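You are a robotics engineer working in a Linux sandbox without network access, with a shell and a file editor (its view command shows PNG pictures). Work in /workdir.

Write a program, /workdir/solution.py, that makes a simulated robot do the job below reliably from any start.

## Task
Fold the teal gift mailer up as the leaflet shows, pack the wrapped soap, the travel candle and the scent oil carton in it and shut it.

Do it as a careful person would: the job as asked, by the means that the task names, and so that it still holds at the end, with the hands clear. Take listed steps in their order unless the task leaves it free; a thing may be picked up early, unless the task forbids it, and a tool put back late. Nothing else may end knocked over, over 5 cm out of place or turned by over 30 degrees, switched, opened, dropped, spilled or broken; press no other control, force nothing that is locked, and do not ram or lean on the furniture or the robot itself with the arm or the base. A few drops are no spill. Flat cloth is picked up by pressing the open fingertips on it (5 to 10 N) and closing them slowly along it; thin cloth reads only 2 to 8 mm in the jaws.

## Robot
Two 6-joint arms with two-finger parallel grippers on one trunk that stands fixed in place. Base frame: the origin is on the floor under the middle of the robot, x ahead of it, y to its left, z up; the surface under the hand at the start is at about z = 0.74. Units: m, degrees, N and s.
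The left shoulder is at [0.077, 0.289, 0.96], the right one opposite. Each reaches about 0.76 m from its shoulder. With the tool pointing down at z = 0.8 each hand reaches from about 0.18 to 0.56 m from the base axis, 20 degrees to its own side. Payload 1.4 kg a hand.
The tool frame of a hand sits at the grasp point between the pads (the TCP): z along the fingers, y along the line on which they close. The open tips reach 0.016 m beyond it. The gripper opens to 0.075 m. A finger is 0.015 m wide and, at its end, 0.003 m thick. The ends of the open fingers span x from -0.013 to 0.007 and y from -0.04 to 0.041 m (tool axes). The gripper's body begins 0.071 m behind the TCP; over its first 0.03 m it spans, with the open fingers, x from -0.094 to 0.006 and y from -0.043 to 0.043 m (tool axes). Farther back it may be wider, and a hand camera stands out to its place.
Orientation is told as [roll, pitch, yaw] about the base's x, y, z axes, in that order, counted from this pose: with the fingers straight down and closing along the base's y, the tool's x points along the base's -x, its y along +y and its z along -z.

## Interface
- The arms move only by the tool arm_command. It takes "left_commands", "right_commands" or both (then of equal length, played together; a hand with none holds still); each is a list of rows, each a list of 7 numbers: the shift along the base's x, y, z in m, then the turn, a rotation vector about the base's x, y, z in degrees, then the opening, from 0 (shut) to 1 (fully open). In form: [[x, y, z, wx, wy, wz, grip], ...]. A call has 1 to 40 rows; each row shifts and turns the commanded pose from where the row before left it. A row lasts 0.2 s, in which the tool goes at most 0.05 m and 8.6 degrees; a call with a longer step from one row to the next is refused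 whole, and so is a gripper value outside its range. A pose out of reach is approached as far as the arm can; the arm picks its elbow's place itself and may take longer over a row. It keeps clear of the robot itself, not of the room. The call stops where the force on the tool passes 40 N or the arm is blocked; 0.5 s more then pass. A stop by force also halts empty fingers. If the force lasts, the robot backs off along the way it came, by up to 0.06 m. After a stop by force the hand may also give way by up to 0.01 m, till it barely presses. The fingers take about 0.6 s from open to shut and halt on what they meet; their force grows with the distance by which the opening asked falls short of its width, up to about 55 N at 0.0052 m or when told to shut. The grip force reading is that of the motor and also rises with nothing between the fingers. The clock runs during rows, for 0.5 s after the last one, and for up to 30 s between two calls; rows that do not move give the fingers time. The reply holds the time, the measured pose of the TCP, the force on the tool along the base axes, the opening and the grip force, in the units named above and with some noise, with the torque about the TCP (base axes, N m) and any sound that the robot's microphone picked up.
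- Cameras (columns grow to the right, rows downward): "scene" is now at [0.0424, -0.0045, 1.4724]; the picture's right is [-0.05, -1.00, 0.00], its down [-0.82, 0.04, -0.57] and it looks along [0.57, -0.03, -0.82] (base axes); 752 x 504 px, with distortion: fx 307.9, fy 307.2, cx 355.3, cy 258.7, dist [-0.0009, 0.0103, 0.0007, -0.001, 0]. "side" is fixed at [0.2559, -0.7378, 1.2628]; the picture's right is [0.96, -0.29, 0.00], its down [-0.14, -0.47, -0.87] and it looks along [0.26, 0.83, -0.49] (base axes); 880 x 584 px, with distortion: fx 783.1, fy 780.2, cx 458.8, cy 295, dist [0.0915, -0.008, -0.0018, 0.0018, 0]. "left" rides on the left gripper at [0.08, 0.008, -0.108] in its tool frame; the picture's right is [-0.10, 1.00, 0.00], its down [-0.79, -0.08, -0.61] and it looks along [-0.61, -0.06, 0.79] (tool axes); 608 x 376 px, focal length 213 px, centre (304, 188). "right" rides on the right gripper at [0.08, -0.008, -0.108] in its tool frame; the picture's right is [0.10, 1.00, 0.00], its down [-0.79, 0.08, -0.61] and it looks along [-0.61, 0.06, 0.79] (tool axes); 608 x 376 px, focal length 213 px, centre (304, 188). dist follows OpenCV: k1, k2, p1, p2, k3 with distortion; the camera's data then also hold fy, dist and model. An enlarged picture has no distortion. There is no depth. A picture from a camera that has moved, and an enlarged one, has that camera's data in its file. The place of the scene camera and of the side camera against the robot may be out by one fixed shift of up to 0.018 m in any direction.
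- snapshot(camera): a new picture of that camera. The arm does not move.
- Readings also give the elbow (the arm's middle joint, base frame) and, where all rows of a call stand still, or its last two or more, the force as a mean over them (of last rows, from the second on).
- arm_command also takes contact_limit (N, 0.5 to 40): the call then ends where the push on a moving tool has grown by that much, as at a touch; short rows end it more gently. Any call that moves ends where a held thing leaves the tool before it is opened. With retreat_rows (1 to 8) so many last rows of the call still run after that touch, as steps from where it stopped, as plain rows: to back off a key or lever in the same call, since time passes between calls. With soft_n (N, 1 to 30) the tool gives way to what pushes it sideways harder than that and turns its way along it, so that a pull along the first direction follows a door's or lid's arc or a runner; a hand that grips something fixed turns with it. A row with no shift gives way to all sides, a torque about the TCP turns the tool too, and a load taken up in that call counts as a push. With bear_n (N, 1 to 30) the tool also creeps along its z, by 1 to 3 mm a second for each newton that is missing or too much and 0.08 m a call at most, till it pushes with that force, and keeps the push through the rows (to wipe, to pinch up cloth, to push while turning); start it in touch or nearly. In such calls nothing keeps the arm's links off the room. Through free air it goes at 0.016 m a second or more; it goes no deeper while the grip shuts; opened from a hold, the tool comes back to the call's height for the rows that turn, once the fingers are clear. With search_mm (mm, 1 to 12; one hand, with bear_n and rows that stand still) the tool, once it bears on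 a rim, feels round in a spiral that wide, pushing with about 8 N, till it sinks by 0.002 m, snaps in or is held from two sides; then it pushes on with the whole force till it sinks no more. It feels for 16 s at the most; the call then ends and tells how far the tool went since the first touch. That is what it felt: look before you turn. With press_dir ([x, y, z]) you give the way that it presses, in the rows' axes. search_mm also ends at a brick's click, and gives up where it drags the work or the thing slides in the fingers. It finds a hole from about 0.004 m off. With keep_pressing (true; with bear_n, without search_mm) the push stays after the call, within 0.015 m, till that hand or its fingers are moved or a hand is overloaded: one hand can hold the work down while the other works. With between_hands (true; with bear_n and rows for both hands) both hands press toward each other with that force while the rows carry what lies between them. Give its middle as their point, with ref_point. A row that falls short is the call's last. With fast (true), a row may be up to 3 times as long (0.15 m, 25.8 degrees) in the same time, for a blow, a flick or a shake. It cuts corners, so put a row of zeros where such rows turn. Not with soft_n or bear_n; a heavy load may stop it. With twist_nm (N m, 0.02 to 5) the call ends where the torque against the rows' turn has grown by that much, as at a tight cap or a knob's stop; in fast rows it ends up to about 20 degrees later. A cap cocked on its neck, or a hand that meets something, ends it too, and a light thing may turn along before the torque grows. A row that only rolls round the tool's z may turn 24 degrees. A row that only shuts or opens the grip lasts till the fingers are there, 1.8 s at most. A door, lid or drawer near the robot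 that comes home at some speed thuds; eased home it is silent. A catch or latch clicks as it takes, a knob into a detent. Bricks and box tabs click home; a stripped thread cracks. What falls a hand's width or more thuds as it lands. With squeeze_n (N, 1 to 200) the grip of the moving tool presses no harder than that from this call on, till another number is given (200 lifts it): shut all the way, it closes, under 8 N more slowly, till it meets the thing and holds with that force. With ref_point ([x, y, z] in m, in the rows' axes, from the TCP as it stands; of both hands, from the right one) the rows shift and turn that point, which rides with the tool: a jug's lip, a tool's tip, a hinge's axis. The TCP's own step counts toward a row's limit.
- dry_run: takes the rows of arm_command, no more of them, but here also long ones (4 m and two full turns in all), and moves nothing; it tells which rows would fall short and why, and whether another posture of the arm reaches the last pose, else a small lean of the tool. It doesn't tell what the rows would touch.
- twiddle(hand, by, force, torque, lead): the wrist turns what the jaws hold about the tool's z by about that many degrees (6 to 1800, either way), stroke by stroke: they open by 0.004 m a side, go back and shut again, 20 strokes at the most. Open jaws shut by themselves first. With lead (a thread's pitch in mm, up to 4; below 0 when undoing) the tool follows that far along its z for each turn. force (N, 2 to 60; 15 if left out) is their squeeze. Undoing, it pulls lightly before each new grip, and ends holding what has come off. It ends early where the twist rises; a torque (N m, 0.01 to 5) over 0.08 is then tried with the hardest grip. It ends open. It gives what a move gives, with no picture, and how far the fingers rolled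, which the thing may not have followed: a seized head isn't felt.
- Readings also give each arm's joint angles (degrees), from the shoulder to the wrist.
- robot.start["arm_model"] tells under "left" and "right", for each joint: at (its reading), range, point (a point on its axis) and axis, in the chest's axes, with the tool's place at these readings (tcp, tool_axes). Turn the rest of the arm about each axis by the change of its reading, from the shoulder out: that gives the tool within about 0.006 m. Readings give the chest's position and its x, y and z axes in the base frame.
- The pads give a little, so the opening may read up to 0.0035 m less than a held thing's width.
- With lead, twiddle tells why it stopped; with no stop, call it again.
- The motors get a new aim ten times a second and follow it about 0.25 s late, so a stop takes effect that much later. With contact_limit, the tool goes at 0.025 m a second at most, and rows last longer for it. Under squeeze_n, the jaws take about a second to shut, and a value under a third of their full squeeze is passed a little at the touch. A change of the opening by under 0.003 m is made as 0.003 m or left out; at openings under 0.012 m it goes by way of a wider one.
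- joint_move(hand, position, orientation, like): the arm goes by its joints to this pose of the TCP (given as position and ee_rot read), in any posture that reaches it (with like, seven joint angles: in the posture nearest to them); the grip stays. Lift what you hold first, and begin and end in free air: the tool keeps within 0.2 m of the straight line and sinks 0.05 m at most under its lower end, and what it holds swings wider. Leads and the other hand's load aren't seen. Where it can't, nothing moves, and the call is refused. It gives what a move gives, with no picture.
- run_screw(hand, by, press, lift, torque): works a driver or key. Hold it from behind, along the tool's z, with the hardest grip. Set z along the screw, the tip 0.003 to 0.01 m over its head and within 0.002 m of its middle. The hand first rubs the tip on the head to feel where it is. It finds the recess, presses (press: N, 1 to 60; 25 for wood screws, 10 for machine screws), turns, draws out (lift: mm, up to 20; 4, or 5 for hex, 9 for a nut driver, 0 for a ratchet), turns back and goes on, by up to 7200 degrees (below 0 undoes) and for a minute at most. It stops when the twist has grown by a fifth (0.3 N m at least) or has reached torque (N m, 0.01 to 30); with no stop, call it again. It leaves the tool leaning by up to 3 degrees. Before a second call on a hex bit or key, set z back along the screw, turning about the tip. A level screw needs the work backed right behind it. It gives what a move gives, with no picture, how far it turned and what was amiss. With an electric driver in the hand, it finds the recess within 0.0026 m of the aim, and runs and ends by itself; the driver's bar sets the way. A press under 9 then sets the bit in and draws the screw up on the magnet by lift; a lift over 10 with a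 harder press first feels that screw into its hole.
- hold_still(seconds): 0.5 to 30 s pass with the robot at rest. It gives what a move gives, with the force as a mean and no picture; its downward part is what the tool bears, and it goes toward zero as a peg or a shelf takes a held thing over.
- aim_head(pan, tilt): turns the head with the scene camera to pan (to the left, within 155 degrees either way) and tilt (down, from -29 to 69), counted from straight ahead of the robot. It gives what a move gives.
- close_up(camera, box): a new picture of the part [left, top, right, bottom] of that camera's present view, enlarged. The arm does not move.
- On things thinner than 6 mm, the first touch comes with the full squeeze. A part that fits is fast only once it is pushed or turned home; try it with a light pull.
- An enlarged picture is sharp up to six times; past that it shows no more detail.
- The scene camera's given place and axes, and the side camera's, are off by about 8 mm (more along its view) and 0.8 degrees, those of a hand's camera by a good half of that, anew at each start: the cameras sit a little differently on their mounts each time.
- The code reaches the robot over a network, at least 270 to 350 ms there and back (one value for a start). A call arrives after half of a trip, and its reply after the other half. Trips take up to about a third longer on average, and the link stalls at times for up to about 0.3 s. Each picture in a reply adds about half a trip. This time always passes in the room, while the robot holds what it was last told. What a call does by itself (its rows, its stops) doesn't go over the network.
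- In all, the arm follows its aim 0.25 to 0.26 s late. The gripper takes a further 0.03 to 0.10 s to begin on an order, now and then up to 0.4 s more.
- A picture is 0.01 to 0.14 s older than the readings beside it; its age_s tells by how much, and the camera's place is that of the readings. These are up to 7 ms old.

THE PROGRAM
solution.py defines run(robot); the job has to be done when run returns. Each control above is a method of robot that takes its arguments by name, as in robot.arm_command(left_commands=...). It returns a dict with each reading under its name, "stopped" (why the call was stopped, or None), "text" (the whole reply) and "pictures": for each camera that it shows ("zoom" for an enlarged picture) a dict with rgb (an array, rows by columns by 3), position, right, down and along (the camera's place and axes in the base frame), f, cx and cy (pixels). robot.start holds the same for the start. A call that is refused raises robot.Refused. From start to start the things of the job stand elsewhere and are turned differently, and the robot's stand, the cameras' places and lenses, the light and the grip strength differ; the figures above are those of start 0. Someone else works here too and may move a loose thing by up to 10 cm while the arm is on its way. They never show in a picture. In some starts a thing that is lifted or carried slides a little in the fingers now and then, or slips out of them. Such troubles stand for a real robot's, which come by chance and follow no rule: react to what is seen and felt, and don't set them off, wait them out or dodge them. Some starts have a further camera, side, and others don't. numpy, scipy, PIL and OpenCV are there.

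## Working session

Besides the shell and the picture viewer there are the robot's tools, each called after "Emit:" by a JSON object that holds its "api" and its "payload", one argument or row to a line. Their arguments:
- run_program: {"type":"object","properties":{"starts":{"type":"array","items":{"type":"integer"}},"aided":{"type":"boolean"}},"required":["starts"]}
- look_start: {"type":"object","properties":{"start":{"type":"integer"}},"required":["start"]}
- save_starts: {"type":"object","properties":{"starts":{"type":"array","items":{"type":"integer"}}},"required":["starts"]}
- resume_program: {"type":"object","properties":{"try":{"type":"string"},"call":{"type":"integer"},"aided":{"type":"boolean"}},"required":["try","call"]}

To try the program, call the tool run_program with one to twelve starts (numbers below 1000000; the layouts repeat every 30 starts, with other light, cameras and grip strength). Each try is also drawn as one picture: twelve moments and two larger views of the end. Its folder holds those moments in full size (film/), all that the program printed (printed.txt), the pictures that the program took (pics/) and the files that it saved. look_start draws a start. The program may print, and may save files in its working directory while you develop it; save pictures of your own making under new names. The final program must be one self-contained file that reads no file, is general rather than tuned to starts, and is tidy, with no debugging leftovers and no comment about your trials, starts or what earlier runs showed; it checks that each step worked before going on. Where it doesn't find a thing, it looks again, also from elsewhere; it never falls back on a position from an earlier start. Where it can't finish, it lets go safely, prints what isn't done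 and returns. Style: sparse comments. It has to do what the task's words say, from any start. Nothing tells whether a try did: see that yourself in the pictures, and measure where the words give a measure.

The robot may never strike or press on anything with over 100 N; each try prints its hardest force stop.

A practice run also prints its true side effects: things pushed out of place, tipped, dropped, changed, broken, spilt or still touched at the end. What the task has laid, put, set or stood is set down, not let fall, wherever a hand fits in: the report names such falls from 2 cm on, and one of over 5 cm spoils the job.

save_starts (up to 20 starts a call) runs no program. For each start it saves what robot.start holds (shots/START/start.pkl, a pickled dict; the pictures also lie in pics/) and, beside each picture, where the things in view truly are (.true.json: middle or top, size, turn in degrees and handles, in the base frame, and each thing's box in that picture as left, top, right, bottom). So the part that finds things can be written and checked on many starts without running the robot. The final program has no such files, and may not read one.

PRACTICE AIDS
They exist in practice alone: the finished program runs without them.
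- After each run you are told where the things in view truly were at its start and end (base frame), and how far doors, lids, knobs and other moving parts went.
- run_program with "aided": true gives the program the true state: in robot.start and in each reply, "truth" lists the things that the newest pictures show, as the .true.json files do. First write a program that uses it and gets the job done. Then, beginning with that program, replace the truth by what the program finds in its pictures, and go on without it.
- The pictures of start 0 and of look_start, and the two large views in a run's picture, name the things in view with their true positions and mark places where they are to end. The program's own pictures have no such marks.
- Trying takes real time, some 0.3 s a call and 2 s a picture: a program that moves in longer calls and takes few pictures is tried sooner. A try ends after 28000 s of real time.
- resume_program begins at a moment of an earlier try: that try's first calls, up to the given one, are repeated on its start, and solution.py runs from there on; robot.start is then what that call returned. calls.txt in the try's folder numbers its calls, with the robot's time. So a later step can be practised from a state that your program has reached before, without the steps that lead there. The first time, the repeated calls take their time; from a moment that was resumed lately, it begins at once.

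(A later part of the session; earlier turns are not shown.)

```bash
cd /workdir && cat src/h.py src/k.py
```

```text
# ---------------------------------------------------------------- making the box

# How the hand stands (lean back, lean aside, roll) at each angle of an ear, stroke by stroke.
FRONT_STROKE = [(-30, 15, 35, -60), (30, 22, 40, -60), (90, 15, 40, -60), (150, 3, 40, -60)]
FIRST_BACK_STROKE = [(-20, 12, 45, 0), (50, 20, 45, 0), (90, 20, 45, 8)]
LAST_BACK_STROKE = [(90, 35, 42, -90), (125, 32, 35, -90)]


class Builder(Handler):
    def pry_front(self):
        rot = self.stance(LEFT, [(0, a, -90) for a in (0, 12, -12)], (-80, 50), 27)
        self.pry(LEFT, 'front', (-108.7, 50), 60, rot, 32 if self.mailer.angles['front'] < 4 else 40)

    def scoop(self, point, roll=15.0, force=(0, 0, 0)):
        """The open left hand, lying low, with its lower fingertip at a point."""
        rot = self.mailer.rot @ slant(LEFT, 25, 22) @ turn(EZ, roll)
        return Way(point + rot[:, 1] * FULL_GAP / 2 * np.sign(rot[2, 1]), rot, FULL_GAP, force)

    def raise_back(self):
        """Pressing the bent front flap flat tips the rest of the blank up, and a finger gets under the lid."""
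        m, hands = self.mailer, self.hands
        spot, rot = m.at(-88, -30, CARD), self.stance(RIGHT, [(20, -35, 90), (30, -40, 90)], (-88, -30), 8)
        self.travel(RIGHT, pressing(spot + (10 + 40 * sin(m.angles['front'])) * EZ, rot))
        self.untouched = False
        hands.move({RIGHT: [pressing(spot, rot), pressing(spot, rot, 8)]}, step=8)
        self.travel(LEFT, self.scoop(m.at(120, 165, 17)), height=150)
        hands.move({LEFT: [self.scoop(m.at(145, 110, 17)), self.scoop(m.at(157, 85, 25))]}, step=15)
        tr(self, 'under', LEFT, RIGHT, fresh=True)  # dev
        self.lift_off(RIGHT)
        self.hold(RIGHT, (-25, -30), [(30, -35, 90), (35, -40, 90)], 16)

        def at(angle):
            normal = m.way(-sin(angle), 0, cos(angle))
            return self.scoop(m.at(54 + 104 * cos(angle), 85, 104 * sin(angle)), 0.55 * angle + 7, 2 * normal)

        hands.move({LEFT: [at(a) for a in (30, 50, 70, 90)]}, step=15, rest=1)
        tr(self, 'raised', LEFT, RIGHT, fresh=True)  # dev
        hands.move({LEFT: [at(a) for a in (75, 60, 45, 30)] + [at(30).but(m.way(-25, 100, 30), force=0 * EZ)]}, step=20)
        self.lift_off(RIGHT, height=15)
        m.angles['back'] = 40

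    def before_front(self, rest):
        """The left fingertip's path on the outside of the front wall."""
        m = self.mailer
        rot = self.stance(LEFT, [(b, 20, -90) for b in (30, 25, 20, 15)], (-112, 42))
        lean = np.degrees(np.arctan2(rot[:, 2] @ m.way(1, 0, 0), -rot[2, 2]))

        def at(angle, extra=0.0, clear=0.0):
            radius = np.interp(angle, (15, 45, 100, 140), (47, 45, 45, 43))
            clear += (54.6 - radius) * np.tan(np.radians(np.clip(100 - lean - angle, 0, 60)))
            push = (moment('front', angle, rest) + 27 * max(0, angle - 134)) / radius
            draw = push * np.interp(angle, (30, 70), (0.7, 0))
            return behind(m.folded({'front': angle}), 'front', (-54.1 - radius, 42), rot, push + extra, draw, clear)

        start = at(rest, clear=6)
        start.tip[2] = max(start.tip[2], TABLE + jut(rot, -EZ) + 2)
        self.travel(LEFT, start.but(m.way(-6, 0, 0)))
        return at

    def fold_front(self, peak=154):
        self.hold(RIGHT, (20, -35), [(10, -45, 0), (18, -45, 0), (25, -45, 0)], 22)
        rest = self.mailer.angles['front']
        at = self.before_front(rest)
        self.sweep(LEFT, at, [*np.linspace(rest, 130, int((130 - rest) / 20) + 2), (130 + peak) / 2, peak])
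        tr(self, 'peak', LEFT, RIGHT, fresh=True)  # dev
        self.hands.move({LEFT: [at(a) for a in (140, 130, 115, 100)] + [at(88, 0, 12)]}, step=15)
        self.lift_off(LEFT, height=50)
        self.lift_off(RIGHT, height=60)
        self.mailer.angles['front'] = rest_after(peak)

    def behind_lid(self, angle, extra=0.0, rest=999.0, slid=0.0):
        """The left fingertip behind the lid, with the back wall at this angle; slid takes it down onto the wall."""
        m, radius = self.mailer, 106 - 63 * slid
        toward, rise = np.interp(angle, (60, 110), (25, 10)), np.interp(angle, (60, 110), (22, 33)) + 27 * slid
        push = (moment('back', angle, rest) + 27 * max(0, angle - 134)) / radius
        return behind(m.folded({'back': angle}), 'back', (54.1 + radius, 76 - 14 * slid),
                      m.rot @ slant(LEFT, toward, rise), push + extra)

    def reach_behind_lid(self):
        start = self.behind_lid(self.mailer.angles['back'] - 14)
        self.travel(LEFT, start.but(-90 * start.rot[:, 2]))
        self.untouched = False
        self.hands.move({LEFT: start}, step=20)

    def fold_back(self, peak=152):
        m, rest = self.mailer, self.mailer.angles['back']
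        self.hold(RIGHT, (-15, -122), [(0, -40, 0), (10, -45, 0)], 22)
        self.reach_behind_lid()
        self.sweep(LEFT, lambda a, extra: self.behind_lid(a, extra, rest), np.linspace(rest, 126, 4), most=1)
        self.hands.move({LEFT: [self.behind_lid(124, 0, 68, k) for k in (0.25, 0.5, 0.75, 1)]}, step=12, rest=1)
        self.sweep(LEFT, lambda a, extra: self.behind_lid(a, extra, 68, 1), [124, 134, (134 + peak) / 2, peak])
        tr(self, 'peak', LEFT, RIGHT, fresh=True)  # dev
        ways = [self.behind_lid(a, 0, 86, 1) for a in (140, 130, 115, 100, 85)]
        self.hands.move({LEFT: ways + [ways[-1].but(m.way(25, 0, 0)), ways[-1].but(m.way(25, 120, 60))]}, step=18)
        self.lift_off(RIGHT)
        m.angles['back'] = rest_after(peak)

    def stroke_ear(self, name, stroke, peak):
        m, side = self.mailer, name[1]
        rest, (angles, *leans) = m.angles[name], np.array(stroke).T

        def at(angle, rest, clear=0.0):
            back, aside, roll = (np.interp(angle, angles, lean) for lean in leans)
            point = (71 * np.sign(PANELS[name].outline[0, 0]), 126 * side)
            return behind(m.folded({name: angle}), name, point, m.rot @ posture(back, side * aside, side * roll),
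                          moment(name, angle, rest) / 36, 0, clear)

        start, after = at(min(rest, 75) - 8, rest, clear=10), max(rest, rest_after(peak))
        self.travel(side, start.but(m.way(0, 45 * side, 45)), height=70)
        self.untouched = False
        self.hands.move({side: [start] + [at(a, rest) for a in np.arange(peak, rest - 8, -12)[::-1]]}, step=15, rest=1)
        tr(self, f'ear {peak:.0f}', side, fresh=True)  # dev
        ways = [at(after + k * (peak - after), after, c) for k, c in ((0.7, 0), (0.4, 2), (0.1, 6), (-0.1, 10))]
        self.hands.move({side: ways + [ways[-1].but(m.way(0, 55 * side, 55))]}, step=20)
        m.angles[name] = after

    def hold_panel(self, side):
        self.hold(side, (0, 125 * side), [(b, a * side, -90 * side) for b, a in ((15, 25), (20, 40))], 20)

    def fold_ears(self, side, least=82):
        angles, front, back = self.mailer.angles, ('front ear', side), ('back ear', side)
        if angles['outer', -side] < 20:
            self.hold_panel(-side)
        else:
            self.grip_wall(-side, 12)
        if angles[back] < 25:
            self.stroke_ear(back, FIRST_BACK_STROKE, 86)
        if angles[front] < least:
            self.stroke_ear(front, FRONT_STROKE, 164)
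        if angles[back] < least:
            self.stroke_ear(back, LAST_BACK_STROKE, 164)
        self.withdraw(-side)

    def square_walls(self):
        """Nudge the front and back wall upright, so that the ears lie under the side walls' tops."""
        m = self.mailer
        self.hold_panel(RIGHT)
        self.reach_behind_lid()
        ways = [self.behind_lid(a, 0, 78) for a in (80, 90, 98, 98, 88, 76, 68)]
        self.hands.move({LEFT: ways + [ways[-1].but(m.way(0, 120, 30))]}, step=15)
        self.hands.move({LEFT: Way(m.at(-110, 200, 130), m.rot @ posture(20, 20, -90))})
        at = self.before_front(m.angles['front'])
        self.hands.move({LEFT: [at(85), at(96, 1), at(96, 1), at(88), at(78, 0, 10)]}, step=8)
        self.lift_off(LEFT, RIGHT, height=50)
        m.angles.update(front=85, back=85)

    def pry_side(self, side):
        """Lift the free edge of a side panel. The less the hand can lean, the farther it keeps from the lid."""
        m, edges = self.mailer, {27: (-10, 208.8), 21: (-27, 211.2), 34: (-10, 208.8), 14: (-36, 211.2)}
        ways = {(hand, lean): pressing(m.at(x, 176 * side, 12), m.rot @ posture(lean), 27)
                for lean, (x, _) in edges.items() for hand in (side, -side)}
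        hand, lean = first_fit(ways, lambda option: self.hands.arms[option[0]].margin(ways[option]))
        self.pry(hand, ('inner', side), edges[lean] * vec(1, side), 60, ways[hand, lean].rot, 33)
        m.angles['inner', side] = 10

    def rolling(self, side, angle, lean):
        """The finger that rolls a side wall over. The angle is that of the inner wall against the table."""
        m = self.mailer
        outer, top, inner = ((name, side) for name in ('outer', 'top', 'inner'))
        first = m.angles[top] + m.angles[inner]
        wall = np.clip(angle - first - np.interp(angle - first, (0, 30), (0, 15)), m.angles[outer], 90)
        strip = np.clip(angle - wall - m.angles[inner] - 10, m.angles[top], 80)
        shape = m.folded({outer: wall, top: strip, inner: angle - wall - strip})
        reach = np.interp(angle, (min(first, 30), 55), (38, 17))
        rot = m.rot @ posture(lean, side * np.interp(angle, (55, 110, 170), (45, 25, 0)))
        way = behind(shape, inner, (0, (155.1 + reach) * side), rot)
        push = np.interp(angle, (115, 130), (1.4, 4.6))
        gap = np.interp(angle, (115, 150), (0, 1)) * max(0, 110 - side * m.local(way.tip)[1])
        return way.but(side * gap / 2 * rot[:, 1], gap=gap,
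                       force=push * m.way(0, -side * sin(min(angle, 180)), cos(min(angle, 180))))

    def astride(self, side, lean, gap, height, down=0.0, clear=0.0):
        """Open jaws on both sides of a side wall, the outer finger close to it."""
        m = self.mailer
        return Way(m.at(0, side * (94.6 + clear - gap / 2), height), m.rot @ posture(lean), gap, -down * EZ)

    def shearing(self, side, lean, tilt, along=-5.0, height=17.0, squeeze=36.0):
        """Jaws shut on a side wall and tilted toward the box, which drives the inner wall down."""
        m = self.mailer
        rot = m.rot @ turn(EX, side * tilt) @ posture(lean)
        return Way(m.at(along, 85 * side, height) + side * rot[:, 1] * (4.5 * cos(tilt) + 20 * sin(tilt)), rot, 0,
                   -16 * EZ, m.way(side * squeeze * 35 * min(1, tilt / 3), 0, 0))

    def wall_lean(self, side):
        return self.easiest(side, (27, 33, 39), lambda b: [self.shearing(side, b, tilt) for tilt in (0, 17)])

    def shear_home(self, side, lean, squeeze):
        """With the jaws astride a rolled wall: reach down, pinch it, drive the tabs into their slots and let go."""
        m, hands, before = self.mailer, self.hands, self.hands.clicks
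        down = 1.0
        for _ in range(4):
            hands.move({side: self.astride(side, lean, 32, 21, down)}, step=6, rest=1)
            tr(self, f'down {down:.1f} {hands.gap(side):.1f}', side, fresh=True)  # dev
            high = m.local(hands.tip(side))[2] - 21
            if high < 4:
                break
            down += 0.25 * high
        hands.move({side: [self.astride(side, lean, gap, 21, 1) for gap in (28, 24, 20, 16)]}, step=6)
        hands.move({side: self.astride(side, lean, 9, 21, 1).but(gap=0)}, squeeze_n=squeeze, rest=5)
        along, _, height = m.local(hands.tip(side))
        tr(self, f'pinched {hands.gap(side):.1f}', side, fresh=True)  # dev
        if not 6 < hands.gap(side) < 14:
            raise Halted('the side wall is not in the jaws')
        if hands.tip(-side)[2] < TABLE + 50:
            self.park(-side)
        for tilt in (0, 9, 14, 18, 22):
            hands.move({side: self.shearing(side, lean, tilt, along, height, squeeze)}, step=5, rest=1)
            tr(self, f'tilt {tilt} {hands.gap(side):.1f}', side, fresh=True)  # dev
            if self.tabs[side] + hands.clicks - before >= 2:
                break
        self.tabs[side] += hands.clicks - before
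        loose = self.shearing(side, lean, tilt, along, height, 0).but(gap=18 + tilt, force=-2 * EZ)
        hands.move({side: [loose] * 2 + [self.astride(side, lean, *step) for step in (
            (36, 30, 0, 6), (44, 60, 0, 12), (50, 125, 0, 15))]}, step=12, squeeze_n=200)
        m.angles.update({(name, side): angle for name, angle in ROLL.items()})
        m.angles.update({'front': 89, 'back': 89, ('front ear', side): 90, ('back ear', side): 90})

    def roll_over(self, side, lean):
        """Get a fingertip under the pried edge and roll the side panel up and over."""
        m, first = self.mailer, self.mailer.rolled(side)
        start = self.rolling(side, first, lean).but(force=0 * EZ)
        if first < 30:
            start.tip = m.at(0, 197 * side, jut(start.rot, -EZ) + 1.5)
            self.travel(side, start.but(m.way(0, 18 * side, 0)))
        else:
            self.travel(side, start.but(m.way(0, 25 * side * sin(first), -25 * cos(first))), height=130)
        self.hands.move({side: start}, step=10)
        self.hands.move({side: [self.rolling(side, a, lean) for a in np.arange(195, first + 4, -7.8)[::-1]]}, step=15)

    def roll_again(self, side, lean):
        """Raise a curled side panel that has sprung back with the outer finger, and bend it in with the inner one."""
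        m, first = self.mailer, self.mailer.angles['outer', side]

        def at(wall, tilt, gap, down=0.0, clear=0.0):
            rot = m.rot @ turn(EX, -side * tilt) @ posture(lean * (1 - tilt / 100))
            way = behind(m.folded({('outer', side): wall}), ('outer', side), (0, 136 * side), rot, 2 * (not clear), 0, clear)
            return way.but(-side * gap / 2 * rot[:, 1], gap=gap, force=way.force - down * EZ)

        start = at(first, 47, 75, clear=10)
        self.travel(side, start.but(-60 * start.rot[:, 2]), height=150)
        self.hands.move({side: [start] + [at(a, 47, np.interp(a, (60, 90), (75, 62))) for a in np.linspace(first, 90, 5)]
                         + [at(90, 30, 50, 1), at(90, 15, 42, 3), at(90, 5, 38, 4)]}, step=10)

    def roll_side(self, side):
        m, lean = self.mailer, self.wall_lean(side)
        self.hold(-side, (-10, -58 * side), [(b, -a * side, 0) for b, a in ((23, 15), (23, 28), (32, 20), (38, 30))], 18)
        if m.angles['top', side] + m.angles['inner', side] < 65:
            self.roll_over(side, lean)
            tr(self, 'rolled', side, fresh=True)  # dev
            self.hands.move({side: self.astride(side, lean, 36, 44, 2, 8)}, step=5)
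        else:
            self.roll_again(side, lean)
        tr(self, 'bent', side, fresh=True)  # dev
        self.hands.move({side: self.astride(side, lean, 33, 33, 2, 1)}, step=5)
        self.shear_home(side, lean, 36)

    def seat_side(self, side):
        """Another go at the tabs of a wall that stands but has not clicked home."""
        lean = self.wall_lean(side)
        self.travel(side, self.astride(side, lean, 32, 80, 0, 10), height=110)
        self.hands.move({side: self.astride(side, lean, 32, 30, 0, 10)}, step=12)
        self.shear_home(side, lean, 55)
# ---------------------------------------------------------------- the job

# Places that suit the arms: y, then x and heading.
FOLDING_PLACES = [(90, 413, 5), (150, 415, 7), (200, 408, 11), (240, 397, 14), (280, 388, 18)]
PACKING_PLACES = [(40, 415, 0), (200, 420, 4)]


class Job(Closer):
    def folding_steps(self):
        m, angles = self.mailer, self.mailer.angles
        for side in (RIGHT, LEFT):
            if self.tabs[side] == 1:
                yield 2, None, self.seat_side, side
        if all(self.tabs.values()):
            return
        if self.route(FOLDING_PLACES, 16):
            yield 3 + 3 * self.tabs[RIGHT], None, self.slide, FOLDING_PLACES, 16
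        if angles['front'] < (17 if angles['back'] < 25 else 13):
            yield 5, 'the front wall does not come up', self.pry_front
        if angles['back'] < 25:
            yield 4, 'the back wall does not come up', self.raise_back
        for name, fold in (('front', self.fold_front), ('back', self.fold_back)):
            if angles[name] < 68:
                yield 4, f'the {name} wall does not stay up', fold
        for side in (RIGHT, LEFT):
            if self.tabs[side]:
                continue
            if m.rolled(side) > 250:
                yield 3, 'a side wall does not lock', self.seat_side, side
            least = min(angles['front ear', side], angles['back ear', side])
            if least < 82 and angles['outer', side] < 20:
                yield (2, None, self.fold_ears, side) if least > 70 else (5, 'an ear does not stay in', self.fold_ears, side)
            if min(angles['front'], angles['back']) < 81 and side == RIGHT:
                yield 2, None, self.square_walls
            if m.rolled(side) < 6:
                yield 4, 'a side wall does not come up', self.pry_side, side
            yield 5, 'a side wall does not lock', self.roll_side, side

    def packing_steps(self):
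        if self.route(PACKING_PLACES, 45):
            yield 2, None, self.slide, PACKING_PLACES, 45
        self.find_goods()
        shoulder = self.hands.arms[RIGHT].points[0]
        for good in sorted(self.goods, key=lambda g: (not g.round, np.linalg.norm(g.foot - shoulder))):
            if not self.packed(good):
                yield 7, f'the {good.name} is not in the box', self.pack, good

    def closing_steps(self):
        angles = self.mailer.angles
        if angles['lid'] > 20:
            self.look_at_lid()
        if angles['lid'] < 28:
            if self.route(PACKING_PLACES, 45, slack=5):
                yield 3, None, self.slide, PACKING_PLACES, 45
            if angles['tuck'] < 44:
                yield 3, None, self.fold_tuck
            for side in (RIGHT, LEFT):
                if angles['wing', side] < 86 or side in self.catching:
                    yield 5, 'a wing does not stay in' if angles['wing', side] < 75 else None, self.fold_wing, side
        if angles['lid'] < 68:
            yield 5, 'the lid does not shut', self.tuck_in
        yield 1, None, self.press_lid
        if angles['lid'] < 82:
            yield 3, 'the lid does not stay shut', self.press_lid

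    def slide(self, ideal, room):
        route = self.route(ideal, room)
        say('   route', route[0], route[-1], len(route))  # dev
        if self.mailer.rolled(RIGHT) > 250:
            self.slide_box(route)
        else:
            self.slide_blank(route)

    def work(self, steps):
        """Do the first step that is wanted and has tries left, look, and go on till none is wanted.
        A step is its number of tries, what is wrong if they fail (None if it can be left), and what to call."""
        tries = Counter()
        for _ in range(80):
            before, self.untouched = self.mailer.folded({}), True
            try:
                for most, fault, action, *args in steps():
                    key = action.__name__, repr(args)
                    if tries[key] < most:
                        break
                    if fault:
                        raise GiveUp(fault)
                else:
                    return
                tries[key] += 1
                dev_step(self, key, tries[key])  # dev
                action(*args)
                self.park(*SIDES)
            except Halted as why:
                say('   HALTED', why)  # dev
                self.get_clear()
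            self.look(before)
        raise GiveUp('the work does not get on')


def run(robot):
    robot = Counted(robot)  # dev
    job = Job(robot)
    left = [('folded', job.folding_steps), ('packed', job.packing_steps), ('shut', job.closing_steps)]
    try:
        job.calibrate()
        job.look(job.mailer)
        while left:
            job.work(left[0][1])
            left.pop(0)
        print('The mailer is folded, packed and shut.')
    except (GiveUp, robot.Refused) as why:
        job.get_clear()
        print(f"Not done: the mailer is not {', not '.join(name for name, _ in left)} ({why}).")
    dev_end(job)  # dev
```

```bash
cd /workdir && cat src/i.py src/j.py
```

```text
# ---------------------------------------------------------------- packing

BOARD = 9.0


# Ranges of View.tint.
AMBER = (-0.2, 0.3, -3), (0.7, 4, 0.3)
WHITE = (-0.25, -0.42, 0), (-0.05, -0.17, 0.9)
SAGE = (-0.36, -0.28, -0.3), (-0.165, -0.05, 0.6)
PINK = (-0.05, -0.42, -0.4), (0.25, -0.16, 0.6)


class Good:
    """One of the goods: its size and colour, the grip it can take, its place in the box, and where it is now."""

    def __init__(self, name, size, colour, squeeze, slot, leans, label=None):
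        self.name, self.size, self.colour = name, vec(*size), colour
        self.squeeze, self.slot, self.leans, self.label = squeeze, slot, leans, label
        self.round = size[0] == size[1]
        self.foot, self.heading, self.doubted = None, 0.0, None

    def __repr__(self):
        return self.name

    def points(self, along, across, height=0.0):
        """A grid of points on the good, in shares of its size."""
        return np.array([self.foot + turn(EZ, self.heading) @ (self.size * [x, y, height]) for x in along for y in across])

    def find(self, view, mailer):
        """Take the good's place from its label or its top in a picture; False if neither shows."""
        return (self.label and self.find_face(view, mailer, WHITE, self.label, self.label)
                or self.find_face(view, mailer, self.colour, *self.size[:2]))

    def find_face(self, view, mailer, colour, length, width):
        tint = view.tint()
        mask = cv2.morphologyEx(cv2.inRange(tint, *colour), cv2.MORPH_OPEN, np.ones((2, 2)))

        def measured(patch, floor=TABLE + BOARD):
            outline = view.onto(view.rays(patch[:, 0] - 0.5), floor + self.size[2])[:, :2].astype('float32')
            middle, (a, b), angle = cv2.minAreaRect(outline)
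            hollow = max(0, 0.6 - cv2.contourArea(outline) / (a * b + 1))
            misfit = abs(min(a, b) - width) + 0.3 * abs(max(a, b) - length) + 50 * hollow
            return misfit, vec(*middle, floor), angle + 90 * (a < b)

        patches = cv2.findContours(mask, cv2.RETR_EXTERNAL, cv2.CHAIN_APPROX_NONE)[0]
        patch = min(patches, key=lambda p: measured(p)[0], default=None)
        if patch is None or measured(patch)[0] > 3 + width / 6:
            return False
        _, self.foot, self.heading = measured(patch)
        around = view.project(self.points((-0.7, 0, 0.7), (-1, -0.8, 0.8, 1)))
        if (abs(mailer.local(self.foot)[:2]) < (54, 90)).all():
            _, self.foot, self.heading = measured(patch, TABLE + CARD)
        elif np.mean((sample(tint[..., 0], around) > -0.08) & (sample(tint[..., 1], around) > -0.14)) > 0.7:
            _, self.foot, self.heading = measured(patch, TABLE)
        return True

    def shows_in(self, view):
        """Whether both flanks of the good are where they should be, as the hand over it sees them."""
        low, high = self.colour
        mask = cv2.inRange(view.tint(), (*low[:2], low[2] - 0.15), high) > 0
        flanks = [self.points(np.linspace(-0.25, 0.25, 9), side * np.linspace(0.15, 0.35, 5), not self.round) for side in SIDES]
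        return all(sample(mask, view.project(flank), 0).mean() > 0.25 for flank in flanks)

    def grasp(self, foot, heading, lean, tilt=0.0):
        """Jaws round the good, leaning back along its length and tilted across it."""
        rot = turn(EZ, heading) @ turn(EX, tilt) @ posture(lean)
        low = 4 + jut(rot, -EZ) + abs(rot[2, 1]) * self.size[1] / 2
        return Way(foot + turn(EZ, heading) @ vec(4 if self.round else -2, 0, low), rot)


def make_goods():
    return [Good('travel candle', (50, 50, 24), AMBER, 15, (17, 11.5), (40,), label=30),
            Good('wrapped soap', (72, 48, 21), SAGE, 15, (-5, -44), (31, 36)),
            Good('scent oil carton', (70, 24, 24), PINK, 7, (-5, 55), (31, 36))]


class Packer(Builder):
    def __init__(self, robot):
        super().__init__(robot)
        self.goods = make_goods()

    def packed(self, good):
        return good.foot is not None and (abs(self.mailer.local(good.foot)[:2]) < (45, 80)).all()

    def find_goods(self):
        """Look for the goods on the board's side of the table, then in the box, farther afield and from the hand."""
        def region(xs, ys):
            return self.enlarge([vec(x, y, TABLE) for x in xs for y in ys], 0)

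        views = (lambda: region((270, 740), (-400, self.mailer.place[1] + 90)), lambda: self.last_look,
                 lambda: region((150, 850), (-650, 0)), lambda: region((150, 850), (-100, 600)),
                 lambda: self.hand_view(RIGHT))
        missing = self.goods
        for take in views:
            view = take()
            missing = [good for good in missing if not good.find(view, self.mailer)]
            dev_found(self, view, missing)  # dev
            if not missing:
                return
        raise GiveUp(f'the {missing[0].name} is not to be seen')

    def taking(self, good):
        """The best grasp where the good lies, with its margin of reach."""
        arm = self.hands.arms[RIGHT]
        out = good.foot - arm.points[0]
        if good.round:
            options = [(np.degrees(np.arctan2(out[1], out[0])) + swing, lean, 0)
                       for lean in (38, 33) for swing in (0, 30, -30, 60, -60, 90, -90)]
        else:
            options = [(wrap(good.heading, 180) + flip, lean, tilt) for tilt in (0, 5, -5, 9, -9)
                       for lean in good.leans for flip in (0, 180)]

        def ways(option):
            way = good.grasp(good.foot, *option)
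            return [way, way.but(50 * EZ)]

        best = self.easiest(RIGHT, options, ways)
        if good.round:
            good.heading = best[0]
        return ways(best)[0], min(map(arm.margin, ways(best)))

    def pull_nearer(self, good):
        """Draw a good that is too far off to be grasped toward the robot, by its far top edge."""
        arm = self.hands.arms[RIGHT]
        out = good.foot - arm.points[0]
        heading = np.degrees(np.arctan2(out[1], out[0]))
        if not good.round:
            heading += wrap(good.heading + 90 - heading, 180)
        along = turn(EZ, heading) @ EX
        distance = np.clip(np.hypot(*out[:2]) - 490, 30, 180)

        def ways(lean):
            rot = turn(EZ, heading) @ posture(lean)
            hook = Way(good.foot + (good.size[1] / 2 + 20) * along + (good.size[2] - 5) * EZ, rot, 0.5 * good.size[0])
            return [hook.but(22 * EZ - 8 * along), hook, hook.but(-(distance + 8) * along)]

        above, hook, end = ways(self.easiest(RIGHT, (30, 36, 42, 47), ways))
        self.travel(RIGHT, above, height=60)
        self.hands.move({RIGHT: [hook, hook, end, end.but(8 * along), end.but(8 * along + 50 * EZ)]}, step=10)

    def holds(self, good):
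        return abs(self.hands.gap(RIGHT) - good.size[1] + 1) < 5

    def pick(self, good, way):
        hands = self.hands
        way = way.but(gap=min(FULL_GAP, good.size[1] + 30))
        self.travel(RIGHT, way.but(50 * EZ), height=90)
        seen_twice = good.doubted is not None and np.linalg.norm(good.doubted - good.foot) < 4
        dev_hand(self, good)  # dev
        if not seen_twice and not good.shows_in(self.hand_view(RIGHT)):
            good.doubted = good.foot
            raise Halted(f'the {good.name} has moved')
        hands.move({RIGHT: way}, step=12, rest=1)
        hands.move({RIGHT: way.but(gap=0)}, squeeze_n=good.squeeze, rest=8)
        say('  gripped', hands.gap(RIGHT), hands.state['right_finger_force'], way.tip - hands.tip(RIGHT))  # dev
        if not self.holds(good):
            raise Halted(f'the {good.name} is not in the jaws')
        hands.carrying = True

    def set_down(self, good, path, away):
        hands, gap = self.hands, good.size[1] + 6
        hands.move({RIGHT: path + [path[-1].but(force=-1.5 * EZ)]}, step=8, rest=2)
        tr(self, f'set {hands.gap(RIGHT):.1f} {self.mailer.local(path[-1].tip)}', RIGHT)  # dev
        hands.carrying = False
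        hands.move({RIGHT: path[-1].but(gap=gap)}, rest=3)
        hands.move({RIGHT: [path[-1].but(shift, gap=gap) for shift in (25 * EZ, away)]}, step=15, squeeze_n=200)

    def pack(self, good):
        m, hands = self.mailer, self.hands
        way, margin = self.taking(good)
        if margin < 2:
            return self.pull_nearer(good)
        tilt = 0 if good.round else 9 * np.sign(good.slot[1])
        goal = self.easiest(RIGHT, [good.grasp(m.at(*good.slot, CARD), m.place[2], lean, tilt) for lean in good.leans],
                            lambda w: [w, w.but(68 * EZ)])
        inward = m.way(-5, -0.8 * tilt, 0)
        beside = goal.but(m.way(-25, -175 - good.slot[1], 42))
        self.pick(good, way)
        try:
            hands.move({RIGHT: [way.but(36 * EZ), beside]}, step=22)
            self.confirm()
            hands.move({RIGHT: [beside.but(26 * EZ), goal.but(68 * EZ + inward)]}, step=22, rest=2)
            hands.trim(RIGHT)
            if not self.holds(good):
                raise Halted(f'the {good.name} has slipped')
            self.set_down(good, [goal.but(32 * EZ + inward), goal.but(28 * EZ), goal], m.way(-15, 0, 80))
        except Halted:
            if hands.carrying and self.holds(good):
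                here = Way(*hands.pose(RIGHT))
                hands.move({RIGHT: [here.but((goal.tip[2] + 70 - here.tip[2]) * EZ), way.but(65 * EZ)]}, step=22)
                self.set_down(good, [way.but(30 * EZ), way], 60 * EZ)
            raise

# ---------------------------------------------------------------- shutting

# How the hand stands (swing toward the robot, rise over the table) at each angle of a wing.
WING_STROKE = [(0, 32, 32), (35, 55, 34), (62, 70, 33), (90, 62, 32), (120, 55, 30), (160, 55, 28)]
# The angles of lid and tuck flap on their way into the box.
TUCKING = [(8, 82), (16, 98), (27, 107), (38, 112), (49, 115), (58, 116), (65, 114), (72, 109)]


class Closer(Packer):
    catching = ()  # the wings that may have kept the lid from going down

    def steady_box(self, side):
        """A fingertip bears on the narrow top of a side wall, out of the lid's way."""
        m, hands, spot = self.mailer, self.hands, vec(-12, 90 * side, 57)
        way = pressing(m.at(*spot), self.stance(side, [(back, 30 * side) for back in (28, 36)], spot[:2], 18, 57))
        self.travel(side, way.but(10 * EZ))
        aim = way
        for _ in range(5):
            hands.move({side: [aim.but(6 * EZ), aim.but(-3 * EZ)]}, step=6, rest=1)
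            off = (hands.tip(side) - way.tip) @ m.way(0, 1, 0)
            tr(self, f'landed {off:.1f}', side)  # dev
            if abs(off) < 2:
                break
            aim = aim.but(m.way(0, -0.8 * off, 0))
        hands.move({side: [aim.but(force=-force * EZ) for force in (6, 11, 16)]}, rest=1)
        tr(self, 'bearing', side)  # dev
        if hands.tip(side)[2] < way.tip[2] - 7:
            raise Halted('the finger is not on the wall')

    def at_wing(self, side, angle, rest, clear=0.0):
        """A finger behind a wing: at first its side takes the wing's edge, later its tip pushes on."""
        name, (angles, *leans) = ('wing', side), np.array(WING_STROKE).T
        toward, rise = (np.interp(angle, angles, lean) for lean in leans)
        m, overlap = self.mailer, np.interp(angle, (0, 70, 120, 160), (11, 8, 9, 12))
        shape = m.folded({name: angle, 'lid': m.angles['lid'] + np.interp(angle, (0, 70, 100, 160), (0, 2, 0, -8))})
        return behind(shape, name, (160, (128.3 - overlap) * side), m.rot @ slant(side, toward, rise),
                      moment(name, angle, rest) / np.interp(angle, (50, 75, 130), (48, 35, 45)), 0,
                      clear + overlap * np.tan(np.radians(max(0, toward - angle))))

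    def fold_wing(self, side, peak=178):
        m, rest = self.mailer, self.mailer.angles['wing', side]
        self.steady_box(-side)
        start = self.at_wing(side, rest - 8, rest, clear=10)
        self.travel(side, start.but(m.way(0, 55 * side, 25)), height=130)
        self.hands.move({side: start}, step=20)
        if self.follow(side, [self.at_wing(side, a, rest) for a in np.arange(peak, rest + 5, -20)[::-1]], 2.5) > 16:
            raise Halted('the wing does not go round')
        tr(self, 'peak', side, -side, fresh=True)  # dev
        ways = [self.at_wing(side, angle, 100, clear) for angle, clear in ((150, 0), (125, 0), (100, 3), (80, 10))]
        self.hands.move({side: ways + [ways[-1].but(m.way(-20, 70 * side, 30))]}, step=10)
        self.withdraw(-side)
        m.angles['wing', side], self.catching = 97, [s for s in self.catching if s != side]

    def best_hand(self, asides, ways):
        """The hand, and its lean to its own side, that get through ways(lean) most easily."""
        return max(((side, side * aside) for side in SIDES for aside in asides),
                   key=lambda option: min(*map(self.hands.arms[option[0]].margin, ways(option[1])), 20 - abs(option[1]) / 6))

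    def on_tuck(self, lid, angle, aside, gap=0.0, push=0.0):
        """Jaws astride the tuck flap, come from its free edge."""
        m, side = self.mailer, np.sign(aside)
        axes, shift = m.folded({'lid': lid, 'tuck': angle}).frames()['tuck']
        rot = axes @ turn(EY, 90) @ posture(0, aside, -90 * side)
        return Way(axes @ vec(226.3, 25 * side, CARD / 2) + shift, rot, gap,
                   m.way((push + moment('lid', -lid, 0)) / 104, 0, 0), m.way(0, -push, 0))

    def fold_tuck(self, peak=112, back=-28):
        """Crease the tuck flap, bending the lid back as far as the wrist needs it."""
        m, hands, lid, rest = self.mailer, self.hands, self.mailer.angles['lid'], self.mailer.angles['tuck']
        side, aside = self.best_hand((30, 42, 54), lambda a: [self.on_tuck(lid, rest, a), self.on_tuck(back, peak, a, push=160)])
        after = max(rest, rest_after(peak))
        self.steady_box(-side)
        around = self.on_tuck(lid, rest, aside, gap=60)
        self.travel(side, around.but(m.way(0, 85 * side, 5)), height=150)
        hands.move({side: around}, step=15)
        hands.move({side: self.on_tuck(lid, rest, aside)}, squeeze_n=30, rest=5)
        tr(self, f'astride {hands.gap(side):.1f}', side, -side, fresh=True)  # dev
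        if not 1 < hands.gap(side) < 6:
            raise Halted('the tuck flap is not in the jaws')
        for b, a in np.linspace((lid, rest), (back, peak), 6)[1:]:
            hands.move({side: self.on_tuck(b, a, aside, push=moment('tuck', a, rest))}, step=12)
        tr(self, f'tuck {hands.gap(side):.1f}', side, fresh=True)  # dev
        hands.move({side: [self.on_tuck(b, a, aside, push=moment('tuck', a, after))
                           for b, a in np.linspace((back, peak), (-14, after), 4)]}, step=12)
        around = self.on_tuck(-14, after, aside, gap=40)
        hands.move({side: [around] * 3 + [around.but(m.way(0, 100 * side, 5))]}, step=15, squeeze_n=200)
        self.withdraw(-side)
        m.angles.update(lid=-10, tuck=after)

    def over_corner(self, lid, tuck, rest, aside):
        """One fingertip on the tuck flap and the other on the lid."""
        m = self.mailer
        shape, rot = m.folded({'lid': lid, 'tuck': tuck}), m.rot @ posture(8, aside, -90 * np.sign(aside))
        reach = np.interp(lid, (50, 72), (35, 22))
        front = behind(shape, 'tuck', (212.3 + reach, 0), rot, moment('tuck', tuck, rest) / reach)
        across, (axes, shift) = rot[:, 1] * np.sign(rot[:, 1] @ m.way(1, 0, 0)), shape.frames()['lid']
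        lever = front.tip - axes @ vec(108.7, 0, 0) - shift
        gap = (lever @ axes[:, 2] + jut(rot, axes[:, 2])) / -(across @ axes[:, 2])
        gap = min(58, gap) + np.interp(tuck, (82, 107), (16, 0))
        lacking = moment('lid', lid, 0) + np.cross(lever, front.force) @ axes[:, 1]
        return front.but(across * gap / 2, gap=gap,
                         force=front.force + max(0, lacking) / ((lever + gap * across) @ axes[:, 0]) * axes[:, 2])

    def on_lid(self, lid, back, force, aside):
        """The far fingertip of the open hand on the lid."""
        m = self.mailer
        rot = m.rot @ posture(back, aside, -90 * np.sign(aside))
        way = behind(m.folded({'lid': lid}), 'lid', (148, 0), rot, force)
        return way.but(-FULL_GAP / 2 * rot[:, 1] * np.sign(rot[:, 1] @ m.way(1, 0, 0)), gap=FULL_GAP)

    def tuck_in(self):
        """Bring the lid down with the tuck flap bent in, so that it passes inside the front wall."""
        m, hands, first, rest = self.mailer, self.hands, self.mailer.angles['lid'], min(self.mailer.angles['tuck'], 70)
        side, aside = self.best_hand((36, 45), lambda a: [self.over_corner(*step, rest, a) for step in TUCKING[::3]]
                                     + [self.on_lid(85, -6, 8, a)])
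        say('   tuck_in', side, aside)  # dev
        self.steady_box(-side)
        start = self.over_corner(first, rest, rest, aside).but(force=0 * EZ)
        self.travel(side, start.but(15 * EZ), height=200)
        ways = [self.over_corner(max(lid, min(first, 52)), tuck, rest, aside) for lid, tuck in TUCKING]
        if self.follow(side, ways, 3.5) > 16:
            self.catching = SIDES
            raise Halted('the lid does not go down')
        for step in ((74, 4, 6), (78, -5, 7), (85, -6, 8)):
            hands.move({side: self.on_lid(*step, aside)}, step=6)
            tr(self, f'{step}', side, fresh=True)  # dev
        self.lift_off(side, height=70)
        self.withdraw(-side)
        m.angles.update(lid=90, tuck=88)

    def press_lid(self):
        self.hold(LEFT, (-30, 10), [(10, 15, 0), (5, 25, -45)], 14, 57)
        self.lift_off(LEFT)

    def look_at_lid(self):
        """From above, a shut lid has the outline of a half open one, so the right hand looks at it from aside."""
        m = self.mailer
        poses = [m.rot @ slant(RIGHT, toward, rise) for rise in (26, 34) for toward in (35, 20, 50)]
        self.travel(RIGHT, self.easiest(RIGHT, [Way(m.at(0, 0, 60) - rot @ vec(-20, 0, 210), rot, FULL_GAP)
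                                                for rot in poses], lambda way: [way]), height=150)
        view = self.hand_view(RIGHT)
        self.park(RIGHT)
        dev_keep(self, view, m, m, ['lid', 'tuck'])  # dev
        m.angles['lid'], m.angles['tuck'] = read_lid(m, view)
        say('  lid', m.angles['lid'], m.angles['tuck'])  # dev
```

```bash
cd /workdir && cat src/dev.py s.py p.sh mock.py
```

```text
# ======== dev harness
import pickle, os, glob, time
np.set_printoptions(suppress=True, precision=1, linewidth=220)
def say(*a): print(*[round(float(x),1) if isinstance(x,(float,np.floating)) else x for x in a])
class Counted:
    def __init__(s,robot,n=0): s._r=robot; s.start=robot.start; s.Refused=robot.Refused; s.n=n; s.truth={t['name']:t for t in robot.start.get('truth',[])}; s.clock=0; s.last={}
    def __getattr__(s,k):
        f=getattr(s._r,k)
        def g(**kw):
            s.n+=1; r=f(**kw); s.clock=r.get('clock',s.clock); s.last=r
            s.truth.update({t['name']:t for t in r.get('truth',[])})
            odd=[f'{a}: {v}'[:200] for a,v in r.items() if a not in ('stopped','text','clock','chest position','chest axes','head pan, tilt','truth','pictures') and not a.startswith(('left_','right_')) and 'joints allow' not in a and 'stops so far' not in a and not a.startswith('stopped')]
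            pass
            if (odd or r.get('stopped')) and k not in('dry_run','snapshot','close_up'): print('  !',s.n,k,r.get('stopped'),odd)
            return r
        return g
def plain(o): return {k:v for k,v in vars(o).items() if k not in('robot','hands','arms','scene','mailer','rgb','teal','card','colours','table','goods','last_look')}
def ck(j,name):
    st={k:v for k,v in j.hands.state.items() if k!='pictures'}
    pickle.dump(dict(n=j.robot.n,job=plain(j),hands={**plain(j.hands),'state':st,'goals':{s:vars(w) for s,w in j.hands.goals.items()}},arms={s:plain(a) for s,a in j.hands.arms.items()},scene=plain(j.scene),mailer=plain(j.mailer),table=plain(j.table),goods=[plain(g) for g in getattr(j,'goods',[])],truth=j.robot.truth),open(f'ck_{name}.pkl','wb'))
    print(f'== {name} call {j.robot.n} t={j.robot.clock:.0f}')
def new(cls,d): o=cls.__new__(cls); vars(o).update(d); return o
def resume(robot,cls,tr,name):
    d=pickle.load(open(f'/workdir/runs/{tr}/ck_{name}.pkl','rb')); r=Counted(robot,d['n']); r.truth={**d['truth'],**r.truth}
    j=new(cls,d['job']); j.robot=r; j.hands=new(Hands,d['hands']); j.hands.robot=r; vars(j.hands).setdefault('goals',{}); j.hands.arms={s:new(Arm,a) for s,a in d['arms'].items()}
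    for a in j.hands.arms.values(): a.limits=np.maximum(a.range.T+[[2],[-2]],vec(-180,-180,STRAIGHT_ELBOW,-180,-180,-180))
    j.hands.goals={s:new(Way,w) for s,w in j.hands.goals.items()}
    vars(j).setdefault('tabs',{1:0,-1:0}); j.scene=new(View,d['scene']); j.mailer=new(Mailer,d['mailer'])
    if 'table' in d: j.table=new(Table,d['table'])
    if d.get('goods'): j.goods=[new(Good,g) for g in d['goods']]
    return j
TN={'front':'front wall','back':'back wall','lid':'lid','tuck':'tuck flap'}
for _s in SIDES:
    for _a,_b in (('front ear','front ear'),('back ear','back ear'),('outer','outer wall'),('top','wall top'),('inner','inner wall'),('wing','lid wing')): TN[_a,_s]=NAME[_s]+' '+_b
def short(n): return n if isinstance(n,str) else NAME[n[1]][0].upper()+''.join(w[:2] for w in n[0].split())
def true_angles(j): return {k:j.robot.truth['teal gift mailer '+v]['now'] for k,v in TN.items() if 'teal gift mailer '+v in j.robot.truth}
def true_place(j):
    m=j.robot.truth['teal gift mailer']; return vec(1e3*m['centre'][0],1e3*m['centre'][1],m['yaw']+90)
def fmt(a): return ' '.join(f'{short(k)}={v:.0f}' for k,v in a.items() if abs(v)>1.6)
from scipy.spatial import cKDTree
def hand_cloud(gap):
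    P=[]
    for s in np.r_[0:30:3,30:82:5]:
        x0=np.interp(s,[0,47,70],[-8,-48,-94]); y1=np.interp(s,[0,26,69],[2.2,7,24.5])
        for x in np.linspace(x0,6.5,max(3,int((6.5-x0)/5))):
            for y in (0,y1): P+=[(x,gap/2+y,16-s),(x,-gap/2-y,16-s)]
    for s in (81,98,115):
        for x in np.linspace(-97,7,12):
            for y in np.linspace(-43,43,10): P.append((x,y,16-s))
    for s in range(115,270,12):
        for a in range(0,360,20): P.append((-44+(30 if s<210 else 42)*cos(a),(30 if s<210 else 42)*sin(a),16-s))
    for k in np.linspace(0,1,8): P+=[(7+70*k,y,16-112-25*k) for y in(-10,10)]
    for x in (72,92,112):
        for y in(-24,0,24):
            for s in(120,140,160): P.append((x,y,16-s))
    return np.array(P)-TIP
def cloud(w): return hand_cloud(w.gap)@w.rot.T+w.tip
def hand_gap(a,b): return cKDTree(cloud(a)).query(cloud(b))[0].min()
def panel_gaps(w,m,below=8,smin=0):
    C=cloud(w); C=C[-(C-w.tip)@w.rot[:,2]>=smin]; out={}
    for n,(R,t) in m.frames().items():
        p=PANELS[n]; L=(C-t)@R; d=np.hypot(np.maximum((L[:,:2]@p.normals.T-p.limits).max(1),0),np.maximum(abs(L[:,2]-CARD/2)-CARD/2,0))
        if d.min()<below: out[short(n)]=(round(float(d.min()),1),int(-(C[d.argmin()]-w.tip)@w.rot[:,2]))
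    return out
def now(j,s): return Way(*j.hands.pose(s),j.hands.gap(s))
VERBOSE=[1]; SHOWN={}
def news(j):
    a=true_angles(j); out={k:v for k,v in a.items() if abs(v-SHOWN.get(k,0))>0.8}; SHOWN.update(out)
    return ' '.join(f'{short(k)}={v:.0f}' for k,v in out.items())
def tr(j,tag,*sides,fresh=False):
    if not VERBOSE[0]: return
    m=j.mailer; h=j.hands; hg=hand_gap(*[Way(*h.told[s],h.gaps[s]) for s in SIDES])
    if fresh and j.robot.truth: j.picture_of(m)
    print(' ',tag,' '.join(f'{NAME[s][0]}:{m.local(h.tip(s)).round()} F{h.force(s)@m.rot}' for s in sides),'|',news(j),'|',true_place(j) if j.robot.truth and fresh else '',f'HANDS {hg:.0f}' if hg<40 else '')
def trace(j,tag,side,way):
    if VERBOSE[0]>1: tr(j,f'{tag} lag {(way.tip-j.hands.tip(side))@j.mailer.rot}',side,fresh=VERBOSE[0]>2)
def true_good(j,g):
    t=j.robot.truth[g.name]; off=j.offset
    g.foot=vec(1e3*t['centre'][0]+off[0],1e3*t['centre'][1]+off[1],1e3*t['foot_top_z'][0]); g.heading=t['yaw']+off[2]
STOP=[None]; CHEAT=[0]
class Stop(Exception): pass
def dev_step(j,key,n):
    name=key[0]+''.join(c for c in key[1][:24] if c.isalpha() or c=='-')[:8]+str(n)
    if name==STOP[0]: ck(j,name); raise Stop()
    ck(j,name)
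def fresh_angles(j):
    seen={t['name'] for t in j.robot.last.get('truth',[])}
    return {k:v for k,v in true_angles(j).items() if 'teal gift mailer '+TN[k] in seen}
def dev_keep(j,view,m,before,creases):
    d=dict(view=plain(view),rgb=view.rgb.astype('uint8'),place=m.place.copy(),prior=dict(m.angles),before=dict(before.angles),creases=creases)
    if j.robot.truth: d.update(true=true_angles(j),fresh=list(fresh_angles(j)),true_place=true_place(j))
    pickle.dump(d,open(f'look_{j.robot.n:03d}.pkl','wb'))
SEEN={}
def dev_seen(j,m,view,share,count):
    ch={k:v for k,v in m.angles.items() if abs(v-SEEN.get(k,0))>2.5}; SEEN.update(ch)
    out=f'  look {j.robot.n} {m.place} {share:.2f}/{count} '+' '.join(f'{short(k)}={v:.0f}' for k,v in ch.items())
    if j.robot.truth:
        ta=fresh_angles(j); bad={k:v for k,v in ta.items() if abs(v-m.angles[k])>3}
        out+=f' | off {m.place-true_place(j)} '+' '.join(f'{short(k)} {m.angles[k]:.0f}!={v:.0f}' for k,v in bad.items())
        if CHEAT[0]: m.angles.update({k:v for k,v in ta.items() if abs(v-m.angles[k])>CHEAT[0]})
    print(out)
def skeleton(j,s,w):
    a=j.hands.arms[s]; q=a.aim(w)[0]; _,_,J,P=a.true(q); ax=J[3:].T
    seg=[(P[2]+30*EZ,P[3]),(P[3]-25*ax[3],P[3]+25*ax[3]),(P[3],P[4]),(P[4]-40*ax[4],P[4]+25*ax[4]),(P[5],w.tip+w.rot@vec(-42,0,-125))]
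    return np.vstack([np.linspace(p,r,10) for p,r in seg])
def arm_gap(j,wl,wr):
    A,B=skeleton(j,LEFT,wl),skeleton(j,RIGHT,wr); D=np.linalg.norm(A[:,None]-B[None],axis=2)-76; i,k=np.unravel_index(D.argmin(),D.shape)
    x=min(cKDTree(A).query(cloud(wr))[0].min(),cKDTree(B).query(cloud(wl))[0].min())-38
    return f'{D.min():.0f}({i/10:.1f},{k/10:.1f})/{x:.0f}/{hand_gap(wl,wr):.0f}'
def wrist_gaps(j,s,w,m,below=20):
    C=skeleton(j,s,w)[10:40]; out={}
    for n,(R,t) in m.frames().items():
        p=PANELS[n]; L=(C-t)@R; d=np.hypot(np.maximum((L[:,:2]@p.normals.T-p.limits).max(1),0),abs(L[:,2]))-38
        if d.min()<below: out['w'+short(n)]=round(float(d.min()))
    return out
def goods_truth(j): return {n:t for n,t in j.robot.truth.items() if 'mailer ' not in n}
def dev_found(j,v,missing):
    pickle.dump(dict(view=plain(v),rgb=v.rgb.astype('uint8'),truth=goods_truth(j),place=j.mailer.place),open(f'goods_{j.robot.n:03d}.pkl','wb'))
    out=[]
    for g in j.goods:
        if g in missing: out.append('MISSING'); continue
        t=j.robot.truth.get(g.name); o=f'{j.mailer.local(g.foot).round()}/{wrap(g.heading-j.mailer.place[2],180):.0f}'
        if t:
            tm=Mailer(true_place(j)); o+=f" err{(j.mailer.local(g.foot)-tm.local(vec(*(1e3*np.array(t['centre'][:2])),1e3*t['foot_top_z'][0]))).round()}"+(f" TILT{t['tilt']}" if t['tilt']>3 else '')
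        out.append(o)
    print('  goods',*out)
def dev_hand(j,g):
    v=j.hand_view(RIGHT)
    pickle.dump(dict(view=plain(v),rgb=v.rgb.astype('uint8'),truth=goods_truth(j),good=plain(g)),open(f'hand_{j.robot.n:03d}.pkl','wb'))
def dev_film(j):
    try: j.robot.snapshot(camera='side')
    except Exception as e: pass

def dev_end(j):
    if j.mailer is not None: ck(j,'end')
    if j.robot.truth: print('END',fmt(true_angles(j)))
import sys,glob,re
for d in sorted(glob.glob(f'runs/{sys.argv[1]}*')):
    L=open(d+'/printed.txt').read().splitlines(); out=[]
    for l in L:
        if l.startswith('=='): w=l.split(); out.append(f'{w[1]}@{w[3]}')
        elif 'HALTED' in l: out.append('['+l.strip()[7:70]+']')
        elif l.startswith(('Not done','The mailer','END','GIVEUP','Trace')) or 'Error' in l: out.append('\n   '+l[:170])
        elif l.startswith('   posture'): out.append('<p'+l.split()[-1]+'>')
    print(d[5:],' '.join(out),'t=',(re.findall(r't=(\d+)',' '.join(L)) or [0])[-1])
r=$(ls -d runs/* | tail -1); echo $r; sed -n "${1:-1},${2:-200}p" $r/printed.txt | cut -c1-${3:-175}
from off import *
class MockHands(Hands):
    g=8.8
    def __init__(s,robot): super().__init__(robot); s.log=[]; s.at={k:Way((250,k*440,920),DOWN) for k in SIDES}; s.tag=''
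    def move(s,paths,step=35,rest=0,**o):
        paths={k:p if isinstance(p,list) else [p] for k,p in paths.items()}
        for i in range(max(map(len,paths.values()))):
            for k,p in paths.items():
                s.at[k]=p[min(i,len(p)-1)]; s.gaps[k]=s.at[k].gap
            for k in paths: s.log.append((s.tag,k,s.at[k],s.at[-k]))
    def pose(s,k): return s.at[k].tip,s.at[k].rot
    def gap(s,k): return s.g
    def trim(s,k): pass
    def stiffness(s,k): return np.eye(3)*1e-3
    def tip(s,k): return s.at[k].tip+1e-3
    def force(s,k): return np.zeros(3)
import off
off.VERBOSE[0]=0; off.say=lambda *a:None; off.Station.confirm=lambda j:None
def mock(place,state={}):
    j=job(place); j.hands=MockHands(j.robot); j.mailer.angles.update(state); return j
def worst(j):
    out={}
    for i,(tag,k,w,_) in enumerate(j.hands.log):
        g=j.hands.arms[k].margin(w)
        if g<out.get(tag,(99,))[0]: out[tag]=(g,k,j.mailer.local(w.tip).round().astype(int).tolist())
    return out
def do(j,tag,f,*a):
    j.hands.tag=tag; f(*a); j.hands.tag='park'; j.hands.at={k:j.home(k) for k in SIDES}
def make_box(j):
    m=j.mailer
    m.angles['front']=8; do(j,'pryF',j.pry_front); m.angles['front']=22
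    do(j,'raise',j.raise_back); do(j,'front',j.fold_front); do(j,'back',j.fold_back)
    do(j,'earR',j.fold_ears,RIGHT,80); do(j,'earL',j.fold_ears,LEFT,80); do(j,'square',j.square_walls)
    for s in (RIGHT,LEFT): do(j,'pry'+NAME[s][0],j.pry_side,s); do(j,'roll'+NAME[s][0],j.roll_side,s)
BOX={'front':88,'back':88,**{(e,s):90 for e in('front ear','back ear','outer') for s in SIDES},**{('top',s):80 for s in SIDES},**{('inner',s):100 for s in SIDES}}
def shut(j):
    for s in SIDES: do(j,'wing'+NAME[s][0],j.fold_wing,s)
    do(j,'tuck',j.fold_tuck); do(j,'close',j.tuck_in)
```

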